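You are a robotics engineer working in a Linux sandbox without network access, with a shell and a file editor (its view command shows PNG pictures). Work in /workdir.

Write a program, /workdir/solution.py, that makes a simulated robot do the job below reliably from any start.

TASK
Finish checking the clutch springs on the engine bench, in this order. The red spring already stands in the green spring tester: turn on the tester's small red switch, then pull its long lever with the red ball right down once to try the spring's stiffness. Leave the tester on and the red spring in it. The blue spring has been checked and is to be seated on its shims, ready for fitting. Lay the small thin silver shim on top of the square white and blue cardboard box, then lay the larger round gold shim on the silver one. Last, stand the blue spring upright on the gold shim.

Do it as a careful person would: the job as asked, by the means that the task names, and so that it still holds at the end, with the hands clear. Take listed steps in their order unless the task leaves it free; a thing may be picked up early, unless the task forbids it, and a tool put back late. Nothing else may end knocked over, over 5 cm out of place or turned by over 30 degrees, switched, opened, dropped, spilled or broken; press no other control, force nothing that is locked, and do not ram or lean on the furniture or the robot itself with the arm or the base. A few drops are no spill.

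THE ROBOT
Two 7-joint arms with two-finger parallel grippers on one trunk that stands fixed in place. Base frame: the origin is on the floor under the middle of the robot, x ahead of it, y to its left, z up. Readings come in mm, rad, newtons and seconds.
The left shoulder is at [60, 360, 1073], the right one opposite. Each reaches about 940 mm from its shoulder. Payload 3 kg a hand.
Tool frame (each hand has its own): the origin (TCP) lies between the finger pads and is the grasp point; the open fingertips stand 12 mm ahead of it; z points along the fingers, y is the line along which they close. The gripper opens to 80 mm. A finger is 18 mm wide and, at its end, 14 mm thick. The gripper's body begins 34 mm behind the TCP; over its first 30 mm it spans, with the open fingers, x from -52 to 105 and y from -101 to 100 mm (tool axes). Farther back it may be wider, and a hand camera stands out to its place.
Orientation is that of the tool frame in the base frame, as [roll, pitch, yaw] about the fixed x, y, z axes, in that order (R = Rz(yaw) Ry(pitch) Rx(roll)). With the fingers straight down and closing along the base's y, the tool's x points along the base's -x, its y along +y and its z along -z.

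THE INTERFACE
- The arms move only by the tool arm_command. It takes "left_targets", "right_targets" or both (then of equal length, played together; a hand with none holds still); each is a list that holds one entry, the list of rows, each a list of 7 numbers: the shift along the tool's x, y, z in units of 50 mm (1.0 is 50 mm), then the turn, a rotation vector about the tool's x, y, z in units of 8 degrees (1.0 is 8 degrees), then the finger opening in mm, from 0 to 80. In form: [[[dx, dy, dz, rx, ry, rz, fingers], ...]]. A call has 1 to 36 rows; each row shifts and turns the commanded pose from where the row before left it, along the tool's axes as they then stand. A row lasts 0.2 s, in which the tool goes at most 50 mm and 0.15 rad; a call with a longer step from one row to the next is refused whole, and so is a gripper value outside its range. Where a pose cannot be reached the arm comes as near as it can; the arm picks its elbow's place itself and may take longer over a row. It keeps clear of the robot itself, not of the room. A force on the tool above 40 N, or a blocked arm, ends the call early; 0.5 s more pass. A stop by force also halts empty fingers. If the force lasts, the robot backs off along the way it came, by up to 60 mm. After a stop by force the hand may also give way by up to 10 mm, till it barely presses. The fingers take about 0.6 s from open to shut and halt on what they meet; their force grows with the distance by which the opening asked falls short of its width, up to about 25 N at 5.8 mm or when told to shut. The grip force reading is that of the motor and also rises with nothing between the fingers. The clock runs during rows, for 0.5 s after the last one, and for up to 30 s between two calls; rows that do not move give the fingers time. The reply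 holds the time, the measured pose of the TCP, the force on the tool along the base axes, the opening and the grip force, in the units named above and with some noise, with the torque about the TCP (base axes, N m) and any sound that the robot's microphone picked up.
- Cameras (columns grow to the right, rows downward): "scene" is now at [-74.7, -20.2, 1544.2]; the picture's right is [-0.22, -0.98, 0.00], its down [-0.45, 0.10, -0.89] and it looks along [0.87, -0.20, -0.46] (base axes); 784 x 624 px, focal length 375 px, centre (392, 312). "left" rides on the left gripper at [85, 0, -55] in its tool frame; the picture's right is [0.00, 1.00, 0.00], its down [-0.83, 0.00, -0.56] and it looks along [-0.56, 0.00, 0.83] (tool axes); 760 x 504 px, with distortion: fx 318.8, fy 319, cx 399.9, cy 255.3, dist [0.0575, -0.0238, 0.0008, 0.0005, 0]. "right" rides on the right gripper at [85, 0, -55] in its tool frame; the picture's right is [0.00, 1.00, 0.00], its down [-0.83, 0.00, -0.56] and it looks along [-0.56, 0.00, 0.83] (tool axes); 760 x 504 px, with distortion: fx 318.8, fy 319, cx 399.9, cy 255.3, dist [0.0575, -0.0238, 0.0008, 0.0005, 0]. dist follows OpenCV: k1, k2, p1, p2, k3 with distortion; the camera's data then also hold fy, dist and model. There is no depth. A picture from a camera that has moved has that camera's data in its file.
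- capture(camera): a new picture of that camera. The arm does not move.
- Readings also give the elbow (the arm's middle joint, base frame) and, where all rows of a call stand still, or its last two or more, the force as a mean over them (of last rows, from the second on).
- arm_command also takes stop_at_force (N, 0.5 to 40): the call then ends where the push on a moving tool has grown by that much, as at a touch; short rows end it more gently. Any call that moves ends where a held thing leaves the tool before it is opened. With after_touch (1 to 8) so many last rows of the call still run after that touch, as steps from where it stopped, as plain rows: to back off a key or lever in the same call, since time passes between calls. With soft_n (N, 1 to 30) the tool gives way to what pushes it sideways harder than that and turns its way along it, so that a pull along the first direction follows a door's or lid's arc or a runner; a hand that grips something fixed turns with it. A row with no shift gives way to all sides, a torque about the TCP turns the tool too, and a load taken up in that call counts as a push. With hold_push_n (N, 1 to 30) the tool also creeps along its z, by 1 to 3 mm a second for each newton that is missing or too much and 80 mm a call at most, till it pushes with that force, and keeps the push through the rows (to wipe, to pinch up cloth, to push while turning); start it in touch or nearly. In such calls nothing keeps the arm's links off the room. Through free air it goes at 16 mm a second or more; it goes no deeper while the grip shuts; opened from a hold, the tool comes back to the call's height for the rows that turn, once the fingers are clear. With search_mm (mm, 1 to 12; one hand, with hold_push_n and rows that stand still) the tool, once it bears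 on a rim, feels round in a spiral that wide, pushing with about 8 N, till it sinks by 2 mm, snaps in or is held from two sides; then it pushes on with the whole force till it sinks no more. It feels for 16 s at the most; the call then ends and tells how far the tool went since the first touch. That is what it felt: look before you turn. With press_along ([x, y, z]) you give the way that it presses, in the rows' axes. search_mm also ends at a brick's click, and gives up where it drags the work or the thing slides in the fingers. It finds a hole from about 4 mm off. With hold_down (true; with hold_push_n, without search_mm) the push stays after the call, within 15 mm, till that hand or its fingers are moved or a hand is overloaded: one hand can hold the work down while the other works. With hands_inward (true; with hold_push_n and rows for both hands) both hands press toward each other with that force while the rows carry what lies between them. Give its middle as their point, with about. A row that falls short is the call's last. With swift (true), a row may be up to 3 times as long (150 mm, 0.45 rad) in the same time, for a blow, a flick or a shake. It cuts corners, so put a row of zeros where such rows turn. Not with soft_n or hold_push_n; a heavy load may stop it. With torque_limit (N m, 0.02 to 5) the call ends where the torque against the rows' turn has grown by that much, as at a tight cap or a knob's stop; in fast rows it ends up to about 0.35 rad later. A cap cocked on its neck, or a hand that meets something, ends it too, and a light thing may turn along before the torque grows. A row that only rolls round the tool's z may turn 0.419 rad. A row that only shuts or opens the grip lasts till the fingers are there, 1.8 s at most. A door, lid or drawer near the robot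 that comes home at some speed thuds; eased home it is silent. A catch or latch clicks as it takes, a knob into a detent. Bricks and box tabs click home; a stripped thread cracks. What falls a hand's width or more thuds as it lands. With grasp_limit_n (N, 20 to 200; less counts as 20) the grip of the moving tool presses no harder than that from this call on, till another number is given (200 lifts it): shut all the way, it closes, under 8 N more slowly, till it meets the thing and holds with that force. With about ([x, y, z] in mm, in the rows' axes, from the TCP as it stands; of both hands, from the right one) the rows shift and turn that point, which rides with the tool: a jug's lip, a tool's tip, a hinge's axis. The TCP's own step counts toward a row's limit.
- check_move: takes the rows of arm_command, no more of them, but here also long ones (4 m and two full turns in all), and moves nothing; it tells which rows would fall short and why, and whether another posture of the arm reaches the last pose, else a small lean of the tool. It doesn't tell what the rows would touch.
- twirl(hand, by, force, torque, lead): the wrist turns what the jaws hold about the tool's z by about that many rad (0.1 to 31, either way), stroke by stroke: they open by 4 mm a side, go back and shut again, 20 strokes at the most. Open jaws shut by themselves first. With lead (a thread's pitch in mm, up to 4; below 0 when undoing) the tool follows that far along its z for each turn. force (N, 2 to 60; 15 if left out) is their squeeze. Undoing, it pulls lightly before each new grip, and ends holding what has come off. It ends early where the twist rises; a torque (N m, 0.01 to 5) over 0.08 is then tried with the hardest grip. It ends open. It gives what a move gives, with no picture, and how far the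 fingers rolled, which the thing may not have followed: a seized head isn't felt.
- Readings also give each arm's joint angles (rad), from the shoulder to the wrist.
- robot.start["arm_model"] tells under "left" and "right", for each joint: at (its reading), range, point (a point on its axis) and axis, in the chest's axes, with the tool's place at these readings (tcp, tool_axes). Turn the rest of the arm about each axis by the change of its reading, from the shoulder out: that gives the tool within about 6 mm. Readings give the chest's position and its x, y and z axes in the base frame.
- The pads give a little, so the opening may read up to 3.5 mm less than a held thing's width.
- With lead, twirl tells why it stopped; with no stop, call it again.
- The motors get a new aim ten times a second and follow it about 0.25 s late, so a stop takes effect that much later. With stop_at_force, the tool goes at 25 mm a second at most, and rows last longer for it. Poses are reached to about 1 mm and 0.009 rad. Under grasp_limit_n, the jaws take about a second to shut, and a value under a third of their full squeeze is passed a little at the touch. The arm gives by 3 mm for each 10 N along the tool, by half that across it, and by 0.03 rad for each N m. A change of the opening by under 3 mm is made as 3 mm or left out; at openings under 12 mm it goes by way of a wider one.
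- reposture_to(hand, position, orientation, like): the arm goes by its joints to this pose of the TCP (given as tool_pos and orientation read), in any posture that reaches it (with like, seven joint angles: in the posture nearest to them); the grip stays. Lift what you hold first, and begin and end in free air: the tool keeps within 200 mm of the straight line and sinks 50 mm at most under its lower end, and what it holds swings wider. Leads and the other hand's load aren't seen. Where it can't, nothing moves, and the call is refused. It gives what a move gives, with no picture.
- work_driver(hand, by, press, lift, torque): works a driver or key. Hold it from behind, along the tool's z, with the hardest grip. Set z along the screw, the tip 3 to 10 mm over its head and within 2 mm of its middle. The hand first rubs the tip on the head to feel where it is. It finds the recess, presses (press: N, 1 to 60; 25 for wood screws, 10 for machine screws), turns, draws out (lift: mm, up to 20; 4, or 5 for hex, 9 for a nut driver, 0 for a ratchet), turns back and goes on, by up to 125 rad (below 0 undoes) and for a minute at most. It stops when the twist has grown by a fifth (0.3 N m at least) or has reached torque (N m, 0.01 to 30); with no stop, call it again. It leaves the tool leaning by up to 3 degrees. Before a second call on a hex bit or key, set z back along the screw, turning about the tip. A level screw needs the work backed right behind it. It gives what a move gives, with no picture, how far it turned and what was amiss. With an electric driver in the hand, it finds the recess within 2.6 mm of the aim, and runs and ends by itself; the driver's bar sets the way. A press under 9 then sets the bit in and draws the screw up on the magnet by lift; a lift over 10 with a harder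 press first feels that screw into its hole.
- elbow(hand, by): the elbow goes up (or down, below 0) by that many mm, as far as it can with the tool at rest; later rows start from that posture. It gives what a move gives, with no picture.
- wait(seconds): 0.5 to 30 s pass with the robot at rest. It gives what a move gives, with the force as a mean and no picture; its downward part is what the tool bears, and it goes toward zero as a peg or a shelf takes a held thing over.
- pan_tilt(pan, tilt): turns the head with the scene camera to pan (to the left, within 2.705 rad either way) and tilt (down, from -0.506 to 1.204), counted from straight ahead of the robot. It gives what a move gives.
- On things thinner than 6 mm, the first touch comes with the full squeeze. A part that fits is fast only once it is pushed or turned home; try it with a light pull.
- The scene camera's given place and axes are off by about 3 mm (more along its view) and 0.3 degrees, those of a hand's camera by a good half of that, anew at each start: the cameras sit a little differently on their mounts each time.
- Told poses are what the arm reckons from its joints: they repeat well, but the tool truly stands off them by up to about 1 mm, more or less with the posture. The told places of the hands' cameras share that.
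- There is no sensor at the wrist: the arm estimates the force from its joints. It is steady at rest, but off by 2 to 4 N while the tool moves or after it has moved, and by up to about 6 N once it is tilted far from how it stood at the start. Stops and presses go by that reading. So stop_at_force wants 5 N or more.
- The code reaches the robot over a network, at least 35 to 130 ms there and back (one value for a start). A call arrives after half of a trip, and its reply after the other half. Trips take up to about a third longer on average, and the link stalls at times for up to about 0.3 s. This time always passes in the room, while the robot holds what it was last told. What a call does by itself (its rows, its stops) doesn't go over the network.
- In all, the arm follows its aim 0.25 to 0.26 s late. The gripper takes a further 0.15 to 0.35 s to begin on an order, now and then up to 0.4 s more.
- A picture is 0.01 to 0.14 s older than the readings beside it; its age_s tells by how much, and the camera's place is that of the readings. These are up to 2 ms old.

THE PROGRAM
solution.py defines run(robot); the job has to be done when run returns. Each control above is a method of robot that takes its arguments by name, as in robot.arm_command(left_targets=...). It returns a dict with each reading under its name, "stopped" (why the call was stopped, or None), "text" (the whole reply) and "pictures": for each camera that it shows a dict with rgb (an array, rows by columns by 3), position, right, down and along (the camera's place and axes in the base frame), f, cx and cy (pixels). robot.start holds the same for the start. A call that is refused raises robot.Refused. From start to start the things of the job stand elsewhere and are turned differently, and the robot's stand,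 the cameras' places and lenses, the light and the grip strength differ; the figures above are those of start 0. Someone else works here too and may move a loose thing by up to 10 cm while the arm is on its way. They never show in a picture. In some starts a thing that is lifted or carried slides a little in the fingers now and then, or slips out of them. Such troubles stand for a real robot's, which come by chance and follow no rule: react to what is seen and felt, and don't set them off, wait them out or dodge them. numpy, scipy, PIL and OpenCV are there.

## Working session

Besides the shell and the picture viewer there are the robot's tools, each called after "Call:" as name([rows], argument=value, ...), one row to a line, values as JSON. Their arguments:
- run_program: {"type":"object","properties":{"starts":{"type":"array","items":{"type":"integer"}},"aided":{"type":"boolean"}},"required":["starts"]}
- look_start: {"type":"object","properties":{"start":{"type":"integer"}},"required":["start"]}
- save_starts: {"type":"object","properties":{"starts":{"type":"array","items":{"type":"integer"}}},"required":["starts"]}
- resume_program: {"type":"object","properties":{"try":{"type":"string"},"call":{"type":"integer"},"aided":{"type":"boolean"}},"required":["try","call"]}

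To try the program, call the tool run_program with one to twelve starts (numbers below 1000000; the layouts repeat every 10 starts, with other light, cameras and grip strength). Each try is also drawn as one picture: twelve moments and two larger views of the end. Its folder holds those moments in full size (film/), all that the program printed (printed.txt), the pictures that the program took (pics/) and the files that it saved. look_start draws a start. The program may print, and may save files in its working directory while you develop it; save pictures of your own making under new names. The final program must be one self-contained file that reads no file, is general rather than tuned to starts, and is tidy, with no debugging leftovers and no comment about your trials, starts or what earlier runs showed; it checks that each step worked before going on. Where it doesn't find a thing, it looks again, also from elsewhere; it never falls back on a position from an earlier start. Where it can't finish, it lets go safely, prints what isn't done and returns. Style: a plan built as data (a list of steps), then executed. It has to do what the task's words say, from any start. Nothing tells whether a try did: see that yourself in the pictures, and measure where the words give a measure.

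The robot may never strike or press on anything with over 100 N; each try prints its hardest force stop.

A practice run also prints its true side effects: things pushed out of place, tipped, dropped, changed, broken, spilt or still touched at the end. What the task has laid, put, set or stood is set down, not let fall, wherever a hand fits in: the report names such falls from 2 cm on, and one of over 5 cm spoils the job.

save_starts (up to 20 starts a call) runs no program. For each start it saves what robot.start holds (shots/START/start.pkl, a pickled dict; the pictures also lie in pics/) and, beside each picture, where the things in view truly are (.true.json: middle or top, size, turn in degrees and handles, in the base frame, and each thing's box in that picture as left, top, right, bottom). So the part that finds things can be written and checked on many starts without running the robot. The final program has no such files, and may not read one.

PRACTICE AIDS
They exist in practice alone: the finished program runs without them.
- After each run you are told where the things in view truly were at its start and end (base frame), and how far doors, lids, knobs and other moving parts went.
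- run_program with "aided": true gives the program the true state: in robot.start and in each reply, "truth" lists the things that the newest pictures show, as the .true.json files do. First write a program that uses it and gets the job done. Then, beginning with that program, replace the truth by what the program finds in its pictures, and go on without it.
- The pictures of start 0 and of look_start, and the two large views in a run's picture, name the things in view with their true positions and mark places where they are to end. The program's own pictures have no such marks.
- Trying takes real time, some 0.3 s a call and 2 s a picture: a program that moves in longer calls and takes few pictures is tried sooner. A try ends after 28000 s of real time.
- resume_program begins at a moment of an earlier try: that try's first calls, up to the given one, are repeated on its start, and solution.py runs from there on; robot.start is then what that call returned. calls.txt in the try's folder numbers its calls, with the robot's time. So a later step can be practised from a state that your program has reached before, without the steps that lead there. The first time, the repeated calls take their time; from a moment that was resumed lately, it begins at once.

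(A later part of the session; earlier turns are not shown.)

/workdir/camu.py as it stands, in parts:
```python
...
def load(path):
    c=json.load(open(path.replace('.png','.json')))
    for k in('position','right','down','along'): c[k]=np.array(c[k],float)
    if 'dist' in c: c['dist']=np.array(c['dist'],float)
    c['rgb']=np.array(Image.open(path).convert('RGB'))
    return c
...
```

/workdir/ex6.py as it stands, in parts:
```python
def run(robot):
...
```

View /workdir/v/a.png

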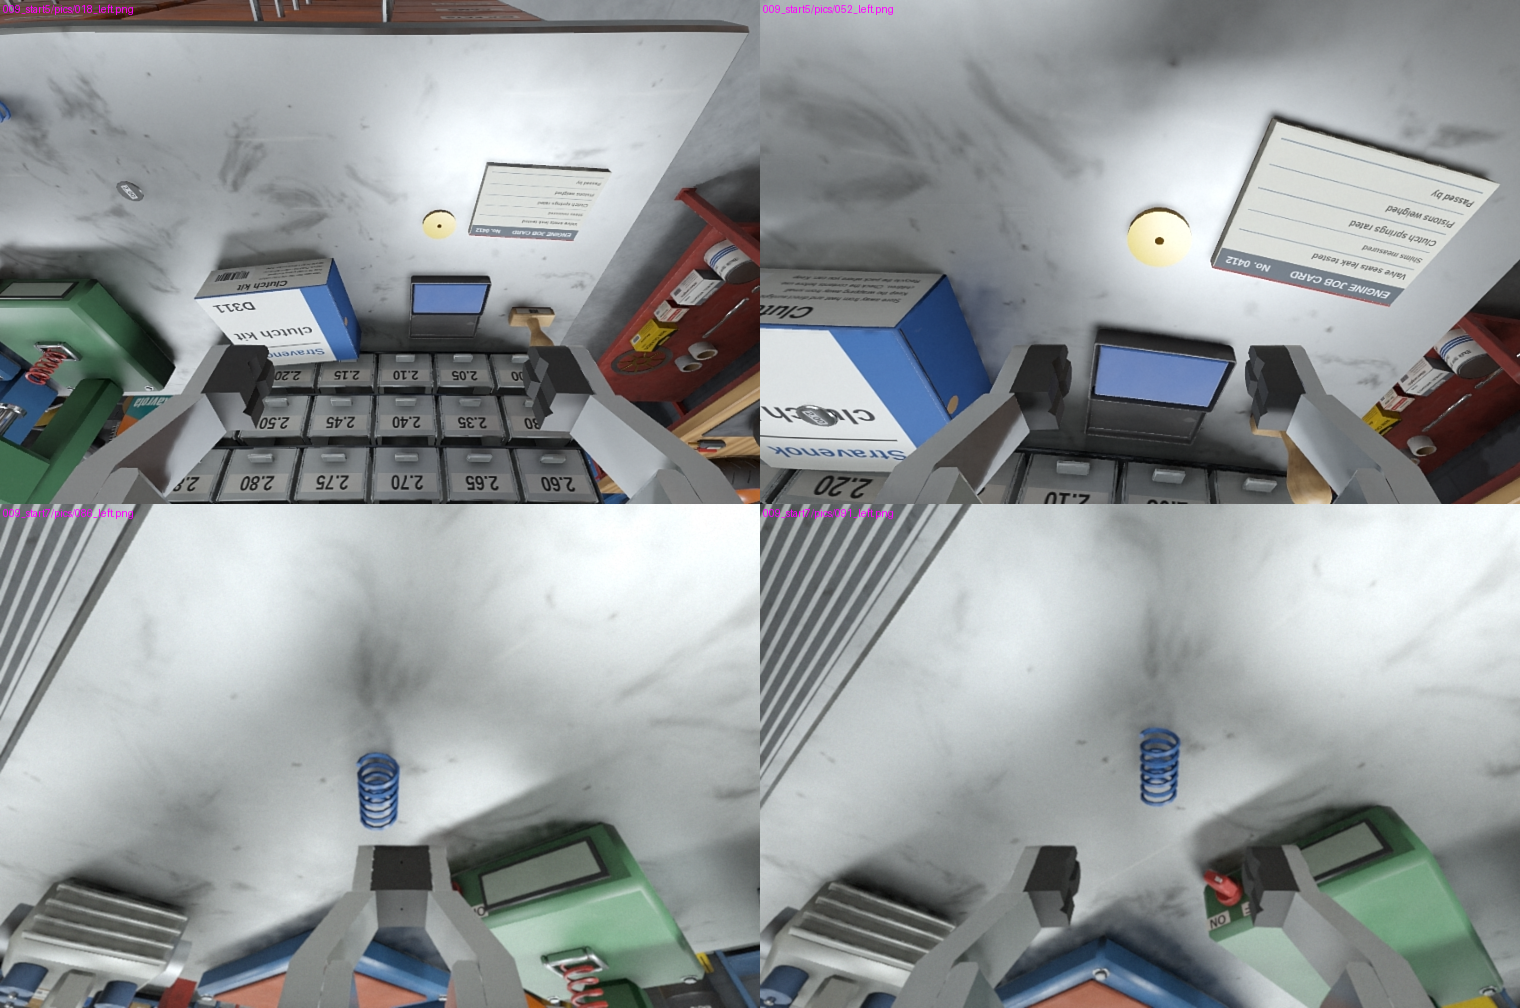

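```bash
cd /workdir; ls; ls runs; cat motion0.py; cat ex6.py; cat camu.py
```

```text
base.py
camu.py
crop.py
ex1.py
ex2.py
ex3.py
ex4.py
ex5.py
ex6.py
lg.py
mont.py
motion0.py
pics
runs
shots
solution.py
start0
summ.py
v
002_start0
003_start0
004_start0
005_start0
006_start0
007_start0
008_start0
009_start1
009_start10
009_start2
009_start3
009_start4
009_start5
009_start6
009_start7
009_start8
009_start9
import numpy as np, cv2, json, pickle
from scipy.spatial.transform import Rotation
BENCH=880.0
def pose(xyz, yaw=0.0, lean=0.0, roll=0.0):
    return np.array([*xyz, yaw, lean, roll], float)
def axes(p):
    return (Rotation.from_euler("ZY", [p[3], -p[4]], degrees=True).as_matrix() @ np.diag([-1.0, 1.0, -1.0])
            @ Rotation.from_euler("z", p[5], degrees=True).as_matrix())
LOG=[]
class Arm:
    def __init__(self, robot, side):
        self.robot, self.side, self.reply = robot, side, robot.start
        self.opening = 80.0
        self.pose = pose(self.position)
        self.aim = (self.position, self.rotation)
        self.shoulder=np.array([60,360 if side=='left' else -360,1073.])
    position = property(lambda s: np.array(s.reply[s.side + "_tool_pos"], float))
    rotation = property(lambda s: Rotation.from_euler("xyz", s.reply[s.side + "_orientation"]).as_matrix())
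    force = property(lambda s: np.array(s.reply[s.side + "_contact_force"], float))
    width = property(lambda s: s.reply[s.side + "_width"])
    def send(self, rows, **options):
        self.reply = self.robot.arm_command(**{self.side + "_targets": [rows]}, **options)
        extra=[l for l in self.reply['text'].split('\n') if not l.startswith(('left','right','t:','chest','head','stops so'))]
        LOG.append(('move',self.side,self.reply['t'],self.position.tolist(),self.width,self.force.tolist(),extra))
    def move(self, *stops, step=40.0, opening=None, loaded=False, **options):
        if opening is not None: self.opening=opening
        way=[]; last=self.pose
        for stop in stops:
            n=int(np.ceil(max(np.linalg.norm(stop[:3]-last[:3])/step, np.abs(stop[3:]-last[3:]).sum()/7.0, 1)))
            way+=[last+(stop-last)*k/n for k in range(1,n+1)]; last=stop
        if step>10: way.append(last)
        for i in range(0,len(way),36):
            rows=[]; p,R=self.aim
            for w in way[i:i+36]:
                Q=axes(w)
                rows.append([*map(float,R.T@(w[:3]-p)/50),*map(float,Rotation.from_matrix(R.T@Q).as_rotvec(degrees=True)/8),float(self.opening)])
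                p,R=w[:3],Q
            self.send(rows,**options)
            self.pose=w.copy(); self.aim=(p.copy(),R)
            if self.reply['stopped'] or (not loaded and np.linalg.norm(self.position-p)>4):
                self.pose[:3]=self.position; self.aim=(self.position,R if 'changed by' in (self.reply['stopped'] or '') else self.rotation)
                return False
        if not loaded:
            self.aim=((p+self.position)/2, R@Rotation.from_rotvec(Rotation.from_matrix(R.T@self.rotation).as_rotvec()*0.3).as_matrix())
        return True
    def grip(self,w,n=1):
        self.opening=w; self.send([[0,0,0,0,0,0,float(w)]]*n); return self.width
    def look(self,tag):
        r=self.robot.capture(camera=self.side); pic=r['pictures'][self.side]
        LOG.append(('pic',tag,self.side,pic['position'].tolist(),r.get('truth'),self.position.tolist(),self.reply[self.side+'_orientation'],self.width))
        self.truth={t['name']:t for t in r.get('truth',[]) if not (t['name'] in('clutch spring','upper coils') and t['centre'][1]<-60 and t['centre'][0]>815)}
        return pic
    def az(self,p): return np.degrees(np.arctan2(p[1]-self.shoulder[1],p[0]-self.shoulder[0]))
def run(robot):
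  try:
    L,Rr=Arm(robot,'left'),Arm(robot,'right')
    T={t['name']:t for t in robot.start['truth']}
    knob=np.array(T['spring tester switch']['pivot']); 
    L.move(pose([400,420,1250]))
    Rr.move(pose([500,-230,1170],0,8)); Rr.look('surveyR')
    Rr.move(pose(knob+[-70,0,110],0,5),opening=30); Rr.look('knob1')
    Rr.move(pose(knob+[-22,0,55],0,0)); Rr.look('knob2')
    Rr.move(pose(knob+[-150,0,250],0,20),opening=80)
    ball=knob+[63,5,391]
    p=pose(ball,0,48,-90); R=axes(p)
    Rr.move(pose(ball-170*R[:,2],0,48,0)); Rr.look('ball1')
    Rr.move(pose(ball-90*R[:,2]-23*R[:,1]*-1,0,48,-90)); Rr.look('ball2')
    Rr.move(pose([380,-480,1280]))
    for y in (420,170,-80):
        L.move(pose([500,y,1150],0,8)); L.look('survey'); T.update(L.truth)
    box=np.array(T['clutch kit box']['centre'])
    for name,w,zg,zp in (('2.00 mm valve shim',40,None,930),('ride height shim',56,None,932),('clutch spring',54,903,938)):
      for attempt in range(2):
        p=np.array(T[name]['centre'][:2]); az=L.az(p); u=np.array([np.cos(np.radians(az)),np.sin(np.radians(az))])
        lean=8
        L.move(pose([*(p-60*u),1080],az,0),opening=w); L.look('mid '+name); T.update(L.truth); p=np.array(T[name]['centre'][:2])
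        L.move(pose([*(p-20*u),1000],az,0)); L.look('look '+name); T.update(L.truth); p=np.array(T[name]['centre'][:2])
        if zg is None: g=p-u*(12*np.sin(np.radians(lean))-4)
        else: g=p
        L.move(pose([*g,955],az,lean)); L.look('hover '+name); T.update(L.truth)
        if np.linalg.norm(p-T[name]['centre'][:2])>3: print('moved',name); continue
        if zg is None:
            L.move(pose([*g,898],az,lean),step=12)
            L.move(pose([*g,888],az,lean),step=1,stop_at_force=5)
        else: L.move(pose([*g,zg],az,lean),step=12)
        z0=L.position[2]
        wd=L.grip(0)
        L.move(pose([*g,z0+20],az,lean),step=8)
        L.move(pose([*g,z0+75],az,lean),step=20); L.look('lifted '+name); T.update(L.truth)
        held=np.array(T[name]['centre'][:2])-L.position[:2]
        print(name[:8],'z0',z0,'w',wd,L.width,'tilt',T[name].get('tilt'),end=' | ')
        if L.width<15: continue
        box=np.array(T['clutch kit box']['centre']); az2=L.az(box); u2=np.array([np.cos(np.radians(az2)),np.sin(np.radians(az2))])
        q=box[:2]-(held@u)*u2
        L.move(pose([*(q-10*u2),z0+95],az2,lean),step=25); L.look('over '+name); T.update(L.truth)
        if np.linalg.norm(box-T['clutch kit box']['centre'])>3: print('box moved'); return
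        print('w',L.width,'tilt',T[name].get('tilt'),end=' | ')
        if L.width<15: continue
        L.move(pose([*q,z0+zp-880+8],az2,lean),step=10)
        L.move(pose([*q,z0+zp-880-5],az2,lean),step=1,stop_at_force=5); print('dz',round(L.position[2]-z0-zp+880,1),end=' ')
        L.grip(w,2)
        L.move(pose([*q,1015],az2,lean),step=15); L.look('placed '+name); T.update(L.truth)
        print(np.array(T[name]['centre'])-box)
        L.move(pose([*(q-80*u2),1080],az2,0)); L.look('after '+name)
        break
  finally:
    pickle.dump(LOG,open('log.pkl','wb'))
import json, numpy as np, cv2
from PIL import Image
def load(path):
    c=json.load(open(path.replace('.png','.json')))
    for k in('position','right','down','along'): c[k]=np.array(c[k],float)
    if 'dist' in c: c['dist']=np.array(c['dist'],float)
    c['rgb']=np.array(Image.open(path).convert('RGB'))
    return c
def project(c,P):
    P=np.asarray(P,float); d=P-c['position']
    z=d@c['along']; x=d@c['right']/z; y=d@c['down']/z
    if 'dist' in c:
        k1,k2,p1,p2,k3=c['dist']; r2=x*x+y*y; g=1+k1*r2+k2*r2*r2+k3*r2**3
        x,y=x*g+2*p1*x*y+p2*(r2+2*x*x), y*g+p1*(r2+2*y*y)+2*p2*x*y
    return np.stack([c['cx']+c['f']*x,c['cy']+c.get('fy',c['f'])*y],-1)
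def warp(c,o,u,v,nu,nv):
    U,V=np.meshgrid(np.arange(nu),np.arange(nv))
    P=np.array(o,float)+U[...,None]*np.array(u,float)+V[...,None]*np.array(v,float)
    uv=project(c,P).astype(np.float32)
    return cv2.remap(c['rgb'],uv[...,0],uv[...,1],cv2.INTER_CUBIC)
```

View /workdir/start0/pics/000_scene.png

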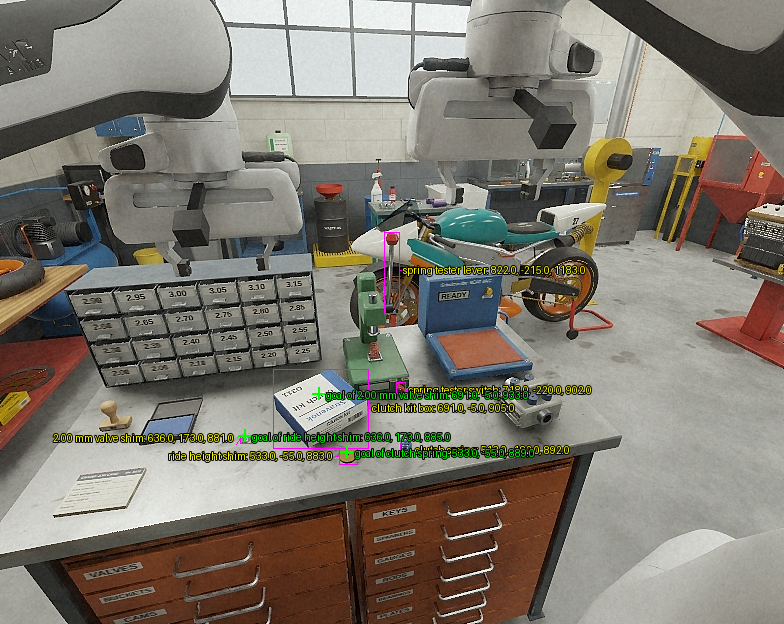

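```bash
cd /workdir; cat mont.py crop.py; ls runs/009_start1/pics; python3 -c "
import pickle
L=pickle.load(open('runs/009_start1/log.pkl','rb'))
for e in L:
    if e[0]=='pic': print(e[1],e[2],[round(x) for x in e[3]],[round(x) for x in e[5]])
e=[e for e in L if e[0]=='pic'][6]
for t in e[4]: print(t)
"
```

```text
import sys
from PIL import Image, ImageDraw
out=sys.argv[1]; cols=int(sys.argv[2]); sc=float(sys.argv[3]); fs=sys.argv[4:]
ims=[Image.open(f).convert('RGB') for f in fs]
w=int(max(i.width for i in ims)*sc); h=int(max(i.height for i in ims)*sc)
W=Image.new('RGB',(w*cols,h*((len(ims)+cols-1)//cols)))
for k,(i,f) in enumerate(zip(ims,fs)):
    j=i.resize((int(i.width*sc),int(i.height*sc)),Image.LANCZOS); ImageDraw.Draw(j).text((3,3),'/'.join(f.split('/')[-3:]),fill=(255,0,255))
    W.paste(j,(w*(k%cols),h*(k//cols)))
W.save(out)
import sys
from PIL import Image, ImageDraw
# crop.py out cols scale  file:x:y:w:h ...
out=sys.argv[1]; cols=int(sys.argv[2]); sc=float(sys.argv[3]); ims=[]
for a in sys.argv[4:]:
    f,x,y,w,h=a.split(':'); x,y,w,h=map(int,(x,y,w,h))
    ims.append(Image.open(f).convert('RGB').crop((x,y,x+w,y+h)).resize((int(w*sc),int(h*sc)),Image.BICUBIC))
w=max(i.width for i in ims); h=max(i.height for i in ims)
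W=Image.new('RGB',(w*cols,h*((len(ims)+cols-1)//cols)))
for k,i in enumerate(ims): W.paste(i,(w*(k%cols),h*(k//cols)))
W.save(out)
000_left.json
000_left.png
000_right.json
000_right.png
000_scene.json
000_scene.png
003_right.json
003_right.png
006_right.json
006_right.png
008_right.json
008_right.png
012_right.json
012_right.png
014_right.json
014_right.png
018_left.json
018_left.png
020_left.json
020_left.png
023_left.json
023_left.png
025_left.json
025_left.png
027_left.json
027_left.png
030_left.json
030_left.png
037_left.json
037_left.png
040_left.json
040_left.png
046_left.json
046_left.png
048_left.json
048_left.png
051_left.json
051_left.png
053_left.json
053_left.png
055_left.json
055_left.png
062_left.json
062_left.png
065_left.json
065_left.png
071_left.json
071_left.png
073_left.json
073_left.png
076_left.json
076_left.png
078_left.json
078_left.png
080_left.json
080_left.png
086_left.json
086_left.png
089_left.json
089_left.png
095_left.json
095_left.png
097_left.json
097_left.png
surveyR right [408, -231, 1211] [500, -230, 1170]
knob1 right [570, -171, 1058] [660, -170, 1012]
knob2 right [623, -172, 1011] [708, -170, 957]
ball1 right [569, -166, 1380] [667, -165, 1407]
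ball2 right [670, -251, 1371] [711, -165, 1336]
survey left [408, 420, 1193] [500, 419, 1150]
survey left [408, 170, 1193] [500, 170, 1150]
survey left [409, -79, 1193] [500, -80, 1150]
mid 2.00 mm valve shim left [549, -43, 1135] [615, -98, 1080]
look 2.00 mm valve shim left [579, -70, 1056] [645, -124, 1000]
hover 2.00 mm valve shim left [591, -79, 997] [661, -139, 954]
lifted 2.00 mm valve shim left [591, -80, 1012] [662, -139, 969]
over 2.00 mm valve shim left [594, 132, 1031] [679, 96, 989]
placed 2.00 mm valve shim left [603, 128, 1058] [687, 91, 1014]
after 2.00 mm valve shim left [536, 156, 1135] [614, 122, 1080]
mid ride height shim left [352, 218, 1136] [428, 181, 1080]
look ride height shim left [388, 201, 1056] [464, 164, 1000]
hover ride height shim left [402, 195, 998] [484, 154, 955]
lifted ride height shim left [402, 194, 1011] [484, 154, 968]
over ride height shim left [594, 132, 1031] [678, 95, 988]
placed ride height shim left [603, 128, 1058] [687, 91, 1015]
after ride height shim left [536, 157, 1135] [614, 122, 1081]
mid clutch spring left [378, 7, 1134] [435, -57, 1079]
look clutch spring left [405, -23, 1055] [462, -86, 999]
hover clutch spring left [414, -33, 998] [475, -101, 955]
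lifted clutch spring left [414, -32, 1021] [475, -101, 978]
over clutch spring left [593, 132, 1040] [677, 95, 998]
placed clutch spring left [601, 129, 1057] [686, 93, 1014]
after clutch spring left [533, 157, 1135] [612, 123, 1080]
{'name': 'spring tester switch', 'centre': [718.0, -170.0, 902.0], 'handles': [[712.0, -170.0, 902.0]], 'moves': 'turns', 'axis': [1.0, 0.0, 0.0], 'pivot': [730.0, -170.0, 902.0], 'now': 0.0, 'shut_open': [0.0, 90.0]}
{'name': 'spring tester lever', 'centre': [822.0, -165.0, 1183.0], 'handles': [[793.0, -165.0, 1293.0]], 'moves': 'turns', 'axis': [0.0, -1.0, 0.0], 'pivot': [850.0, -165.0, 1080.0], 'now': -0.0, 'shut_open': [0.0, 80.0]}
{'name': '2.00 mm valve shim', 'centre': [660.0, -137.0, 881.0], 'size': [24.0, 24.0, 2.0], 'yaw': -149.0, 'tilt': 0, 'foot_top_z': [880.0, 882.0]}
{'name': 'clutch kit box', 'centre': [685.0, 92.0, 905.0], 'size': [170.0, 170.0, 50.0], 'yaw': -132.0, 'tilt': 0, 'foot_top_z': [880.0, 930.0]}
{'name': 'ride height shim', 'centre': [482.0, 155.0, 883.0], 'size': [39.0, 39.0, 6.0], 'yaw': -77.0, 'tilt': 0, 'foot_top_z': [880.0, 886.0]}
{'name': 'clutch spring', 'centre': [475.0, -101.0, 892.0], 'size': [25.0, 25.0, 25.0], 'yaw': -7.0, 'tilt': 0, 'foot_top_z': [880.0, 905.0], 'handles': [[475.0, -101.0, 896.0]]}
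{'name': 'upper coils', 'centre': [475.0, -101.0, 917.0], 'moves': 'slides', 'axis': [0.0, 0.0, -1.0], 'now': -0.0, 'shut_open': [0.0, 14.0]}
{'name': 'cylinder head', 'centre': [583.0, -470.0, 925.0], 'size': [120.0, 144.0, 90.0], 'yaw': 98.0, 'tilt': 0, 'foot_top_z': [880.0, 970.0], 'handles': [[580.0, -470.0, 955.0]]}
{'name': 'ink pad', 'centre': [716.0, 440.0, 888.0], 'size': [110.0, 144.0, 16.0], 'yaw': -90.0, 'tilt': 0, 'foot_top_z': [880.0, 896.0]}
{'name': 'job card pad', 'centre': [526.0, 520.0, 884.0], 'size': [127.0, 90.0, 9.0], 'yaw': -94.0, 'tilt': 0, 'foot_top_z': [880.0, 889.0]}
{'name': 'spring tester ram', 'centre': [830.0, -120.0, 1069.0], 'moves': 'slides', 'axis': [0.0, 0.0, -1.0], 'now': -0.0, 'shut_open': [0.0, 55.0]}
```

```bash
cd /workdir; cat > data.py <<'E'
import pickle,glob,numpy as np
from camu import load
def runpics(d):
    L=[e for e in pickle.load(open(d+'/log.pkl','rb')) if e[0]=='pic']
    fs=sorted(f for f in glob.glob(d+'/pics/*.png') if '/000_' not in f)
    return [dict(file=f,tag=e[1],side=e[2],truth={t['name']:t for t in e[4] if not (t['name'] in('clutch spring','upper coils') and t['centre'][1]<-60 and t['centre'][0]>815)},tcp=np.array(e[5]),rpy=e[6],width=e[7]) for f,e in zip(fs,L)]
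ALL={s:runpics(f'runs/009_start{s}') for s in range(1,11)}
E
python3 - <<'E'
from data import *
import subprocess
fs=[]
for s in (1,4): fs+=[p['file'] for p in ALL[s] if p['tag'].startswith('survey')]
subprocess.run(['python3','mont.py','v/a.png','2','1']+fs)
E
```

```text
(no output)
```

View /workdir/v/a.png

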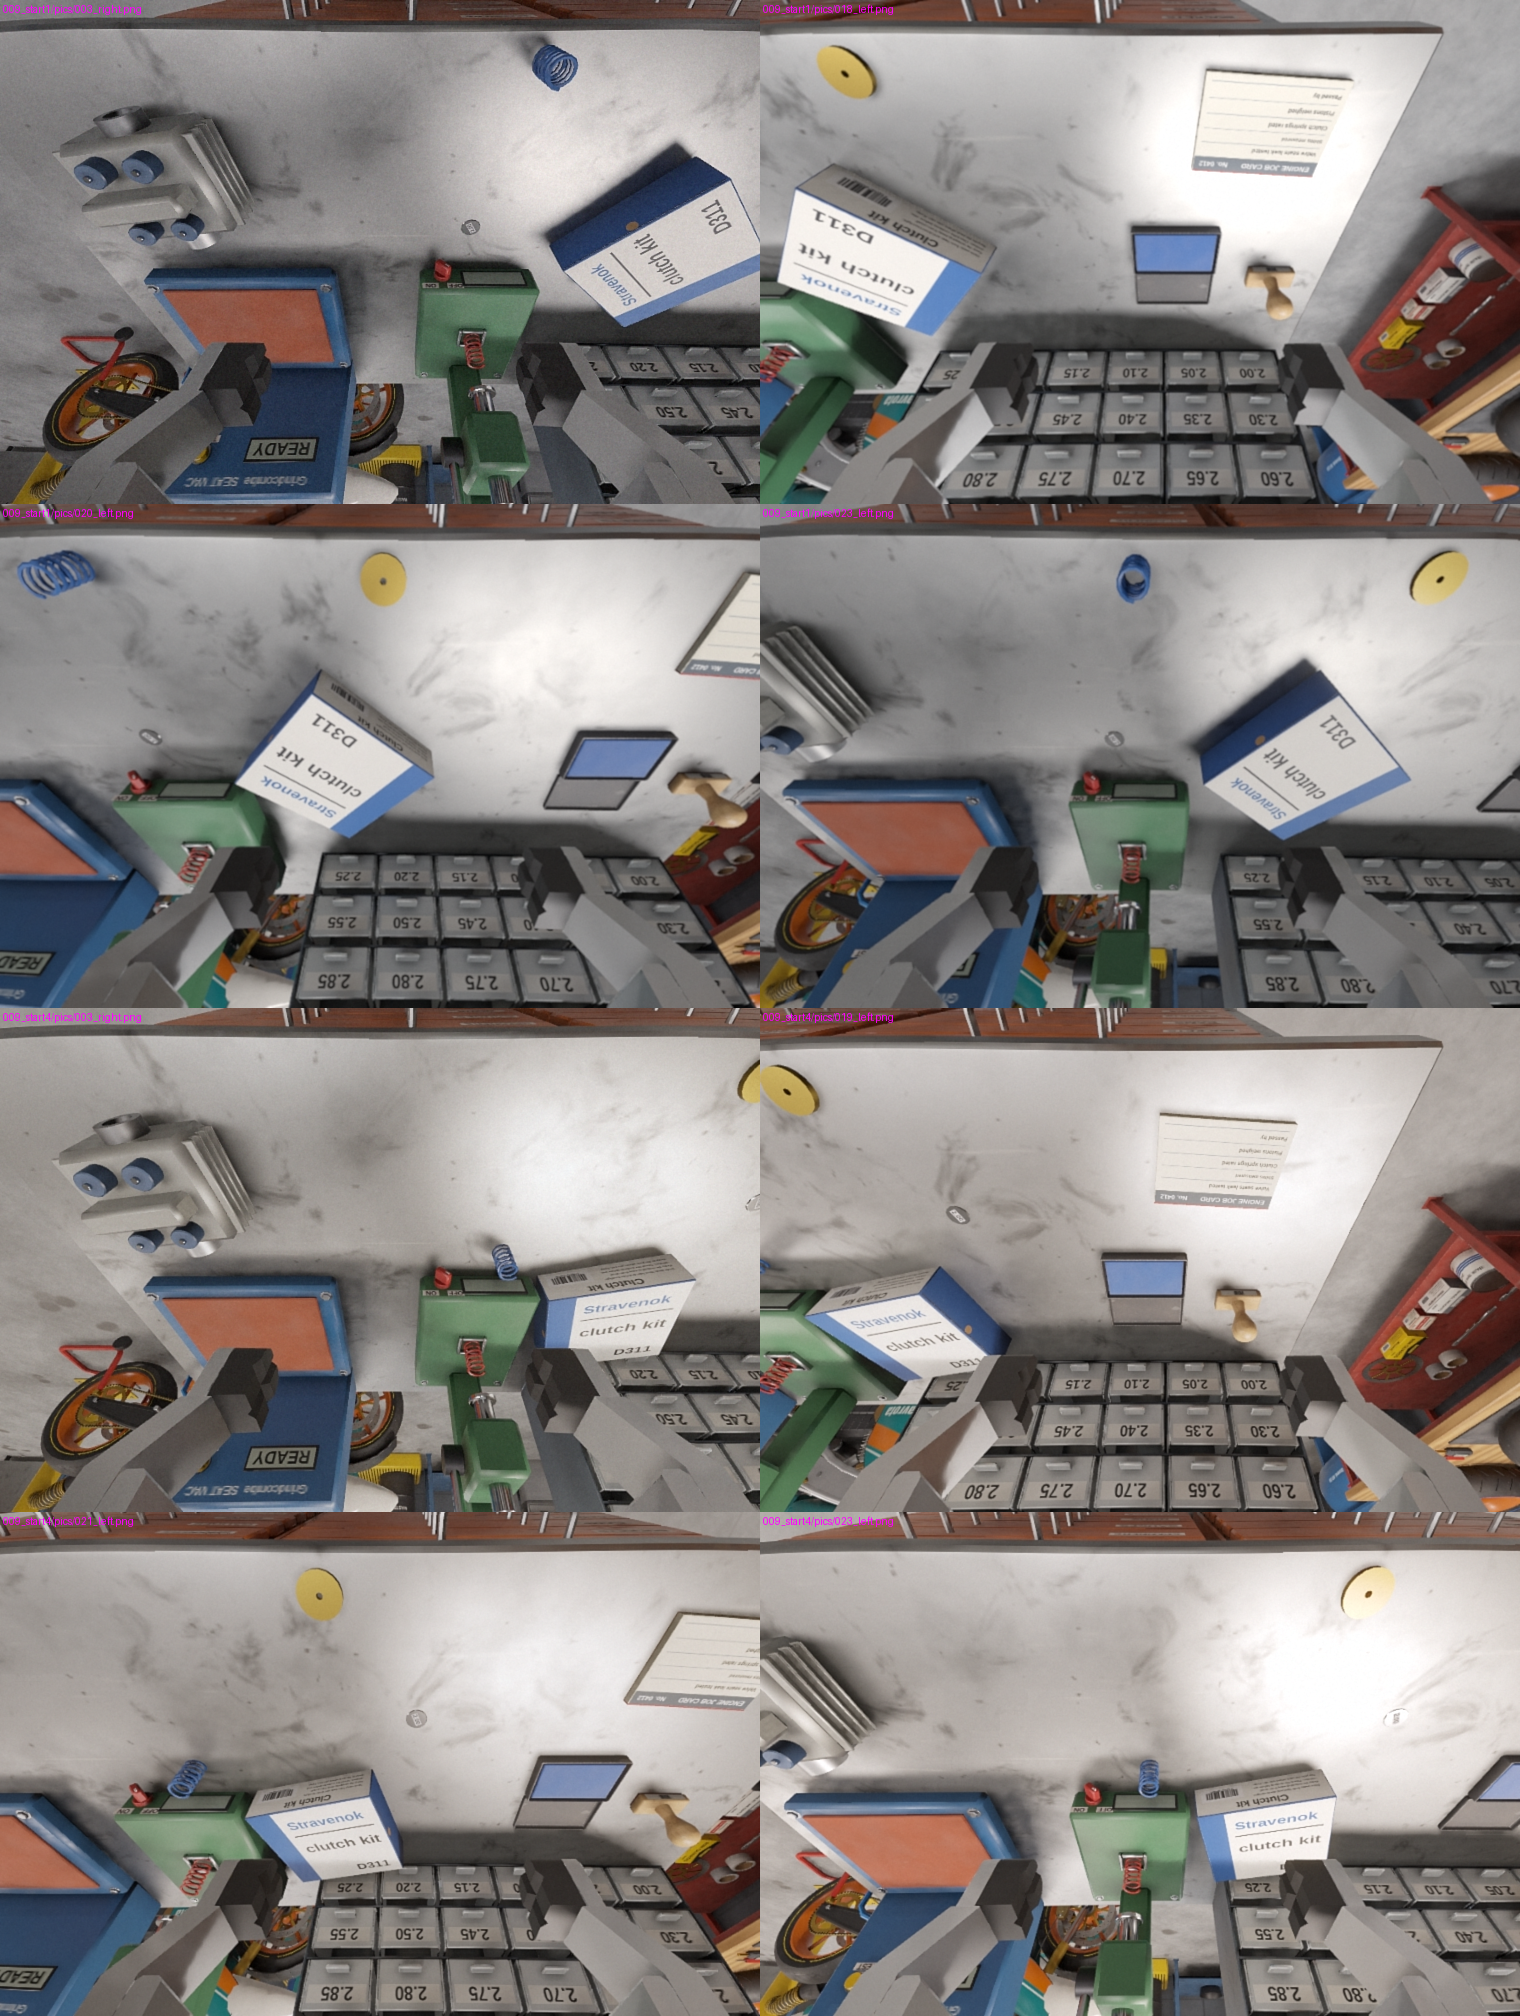

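```bash
cd /workdir; python3 - <<'E'
from data import *
import json
import matplotlib; matplotlib.use('Agg')
E
python3 - <<'E'
from data import *
import json,cv2
W=np.full((2*620,5*400,3),255,np.uint8)
for s in range(1,11):
    T={}
    for t in json.load(open(f'shots/{s}/pics/000_scene.true.json')) if False else []: pass
    for p in ALL[s][:8]: T.update(p['truth'])
    import glob
    f=glob.glob(f'shots/{s}/**/*scene*.true.json',recursive=True)[0]
    J=json.load(open(f)); J=J if isinstance(J,list) else J.get('things',J)
    for t in J:
        if t['name'] not in T and t['name'] not in('clutch spring','upper coils'): T[t['name']]=t
    k=np.array(T['spring tester switch']['pivot'])
    ox=((s-1)%5)*400; oy=((s-1)//5)*620
    P=lambda p:(int(ox+(p[0]-380)*0.5),int(oy+(700-p[1])*0.5))
    for n,t in T.items():
        if 'size' in t:
            a=np.radians(t['yaw']); R=np.array([[np.cos(a),-np.sin(a)],[np.sin(a),np.cos(a)]])
            c=np.array(t['centre'][:2]); pts=[P(c+R@(np.array(q)*t['size'][:2])/2) for q in((1,1),(1,-1),(-1,-1),(-1,1))]
            col={'2.00 mm valve shim':(0,0,0),'ride height shim':(0,170,220),'clutch spring':(255,0,0),'clutch kit box':(200,100,0)}.get(n,(130,130,130))
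            cv2.polylines(W,[np.array(pts)],True,col,2); 
            if col==(130,130,130): cv2.putText(W,n[:8]+str(int(t['size'][2])),P(c),0,0.4,col)
    cv2.rectangle(W,P(k[:2]+[0,-15]),P(k[:2]+[200,115]),(0,160,0),2); cv2.circle(W,P(k[:2]+[-12,0]),6,(0,0,255),-1)
    cv2.line(W,P([k[0]-290,700]),P([k[0]-290,-500]),(0,0,0)); cv2.line(W,P([k[0]+200,k[1]+170]),P([k[0]+200,k[1]+800]),(0,0,0))
    cv2.putText(W,f'{s} {k[:2]}',(ox+20,oy+15),0,0.5,(0,0,0)); cv2.circle(W,P([390,360]),4,(0,0,0),-1)
cv2.imwrite('v/a.png',W)
for p in ALL[7][-8:]:
    T=p['truth']; print(p['tag'],p['tcp'].round(),p['width'],[ (T[n]['centre'],T[n].get('tilt'),T[n].get('yaw')) for n in('clutch spring','upper coils') if n in T])
E
```

```text
lifted clutch spring [621. -95. 979.] 0.0 [([644.0, -131.0, 892.0], 90, -131.0), ([663.0, -148.0, 892.0], None, None)]
mid clutch spring [ 598.  -92. 1080.] 53.7 [([644.0, -131.0, 892.0], 90, -131.0), ([663.0, -148.0, 892.0], None, None)]
look clutch spring [ 629. -118.  999.] 53.7 [([644.0, -131.0, 892.0], 90, -131.0), ([663.0, -148.0, 892.0], None, None)]
hover clutch spring [ 643. -131.  955.] 53.7 [([644.0, -131.0, 892.0], 90, -131.0), ([663.0, -148.0, 892.0], None, None)]
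lifted clutch spring [ 644. -132.  978.] 24.3 [([644.0, -132.0, 967.0], 90, -130.0), ([663.0, -148.0, 967.0], None, None)]
over clutch spring [840. 258. 998.] 24.3 [([840.0, 257.0, 987.0], 90, -98.0), ([865.0, 254.0, 987.0], None, None)]
placed clutch spring [ 850.  257. 1015.] 54.3 [([851.0, 256.0, 950.0], 90, -98.0), ([876.0, 253.0, 950.0], None, None)]
after clutch spring [ 770.  266. 1080.] 54.3 [([851.0, 256.0, 950.0], 90, -98.0), ([876.0, 253.0, 950.0], None, None)]Traceback (most recent call last):
  File "<stdin>", line 3, in <module>
ModuleNotFoundError: No module named 'matplotlib'
```

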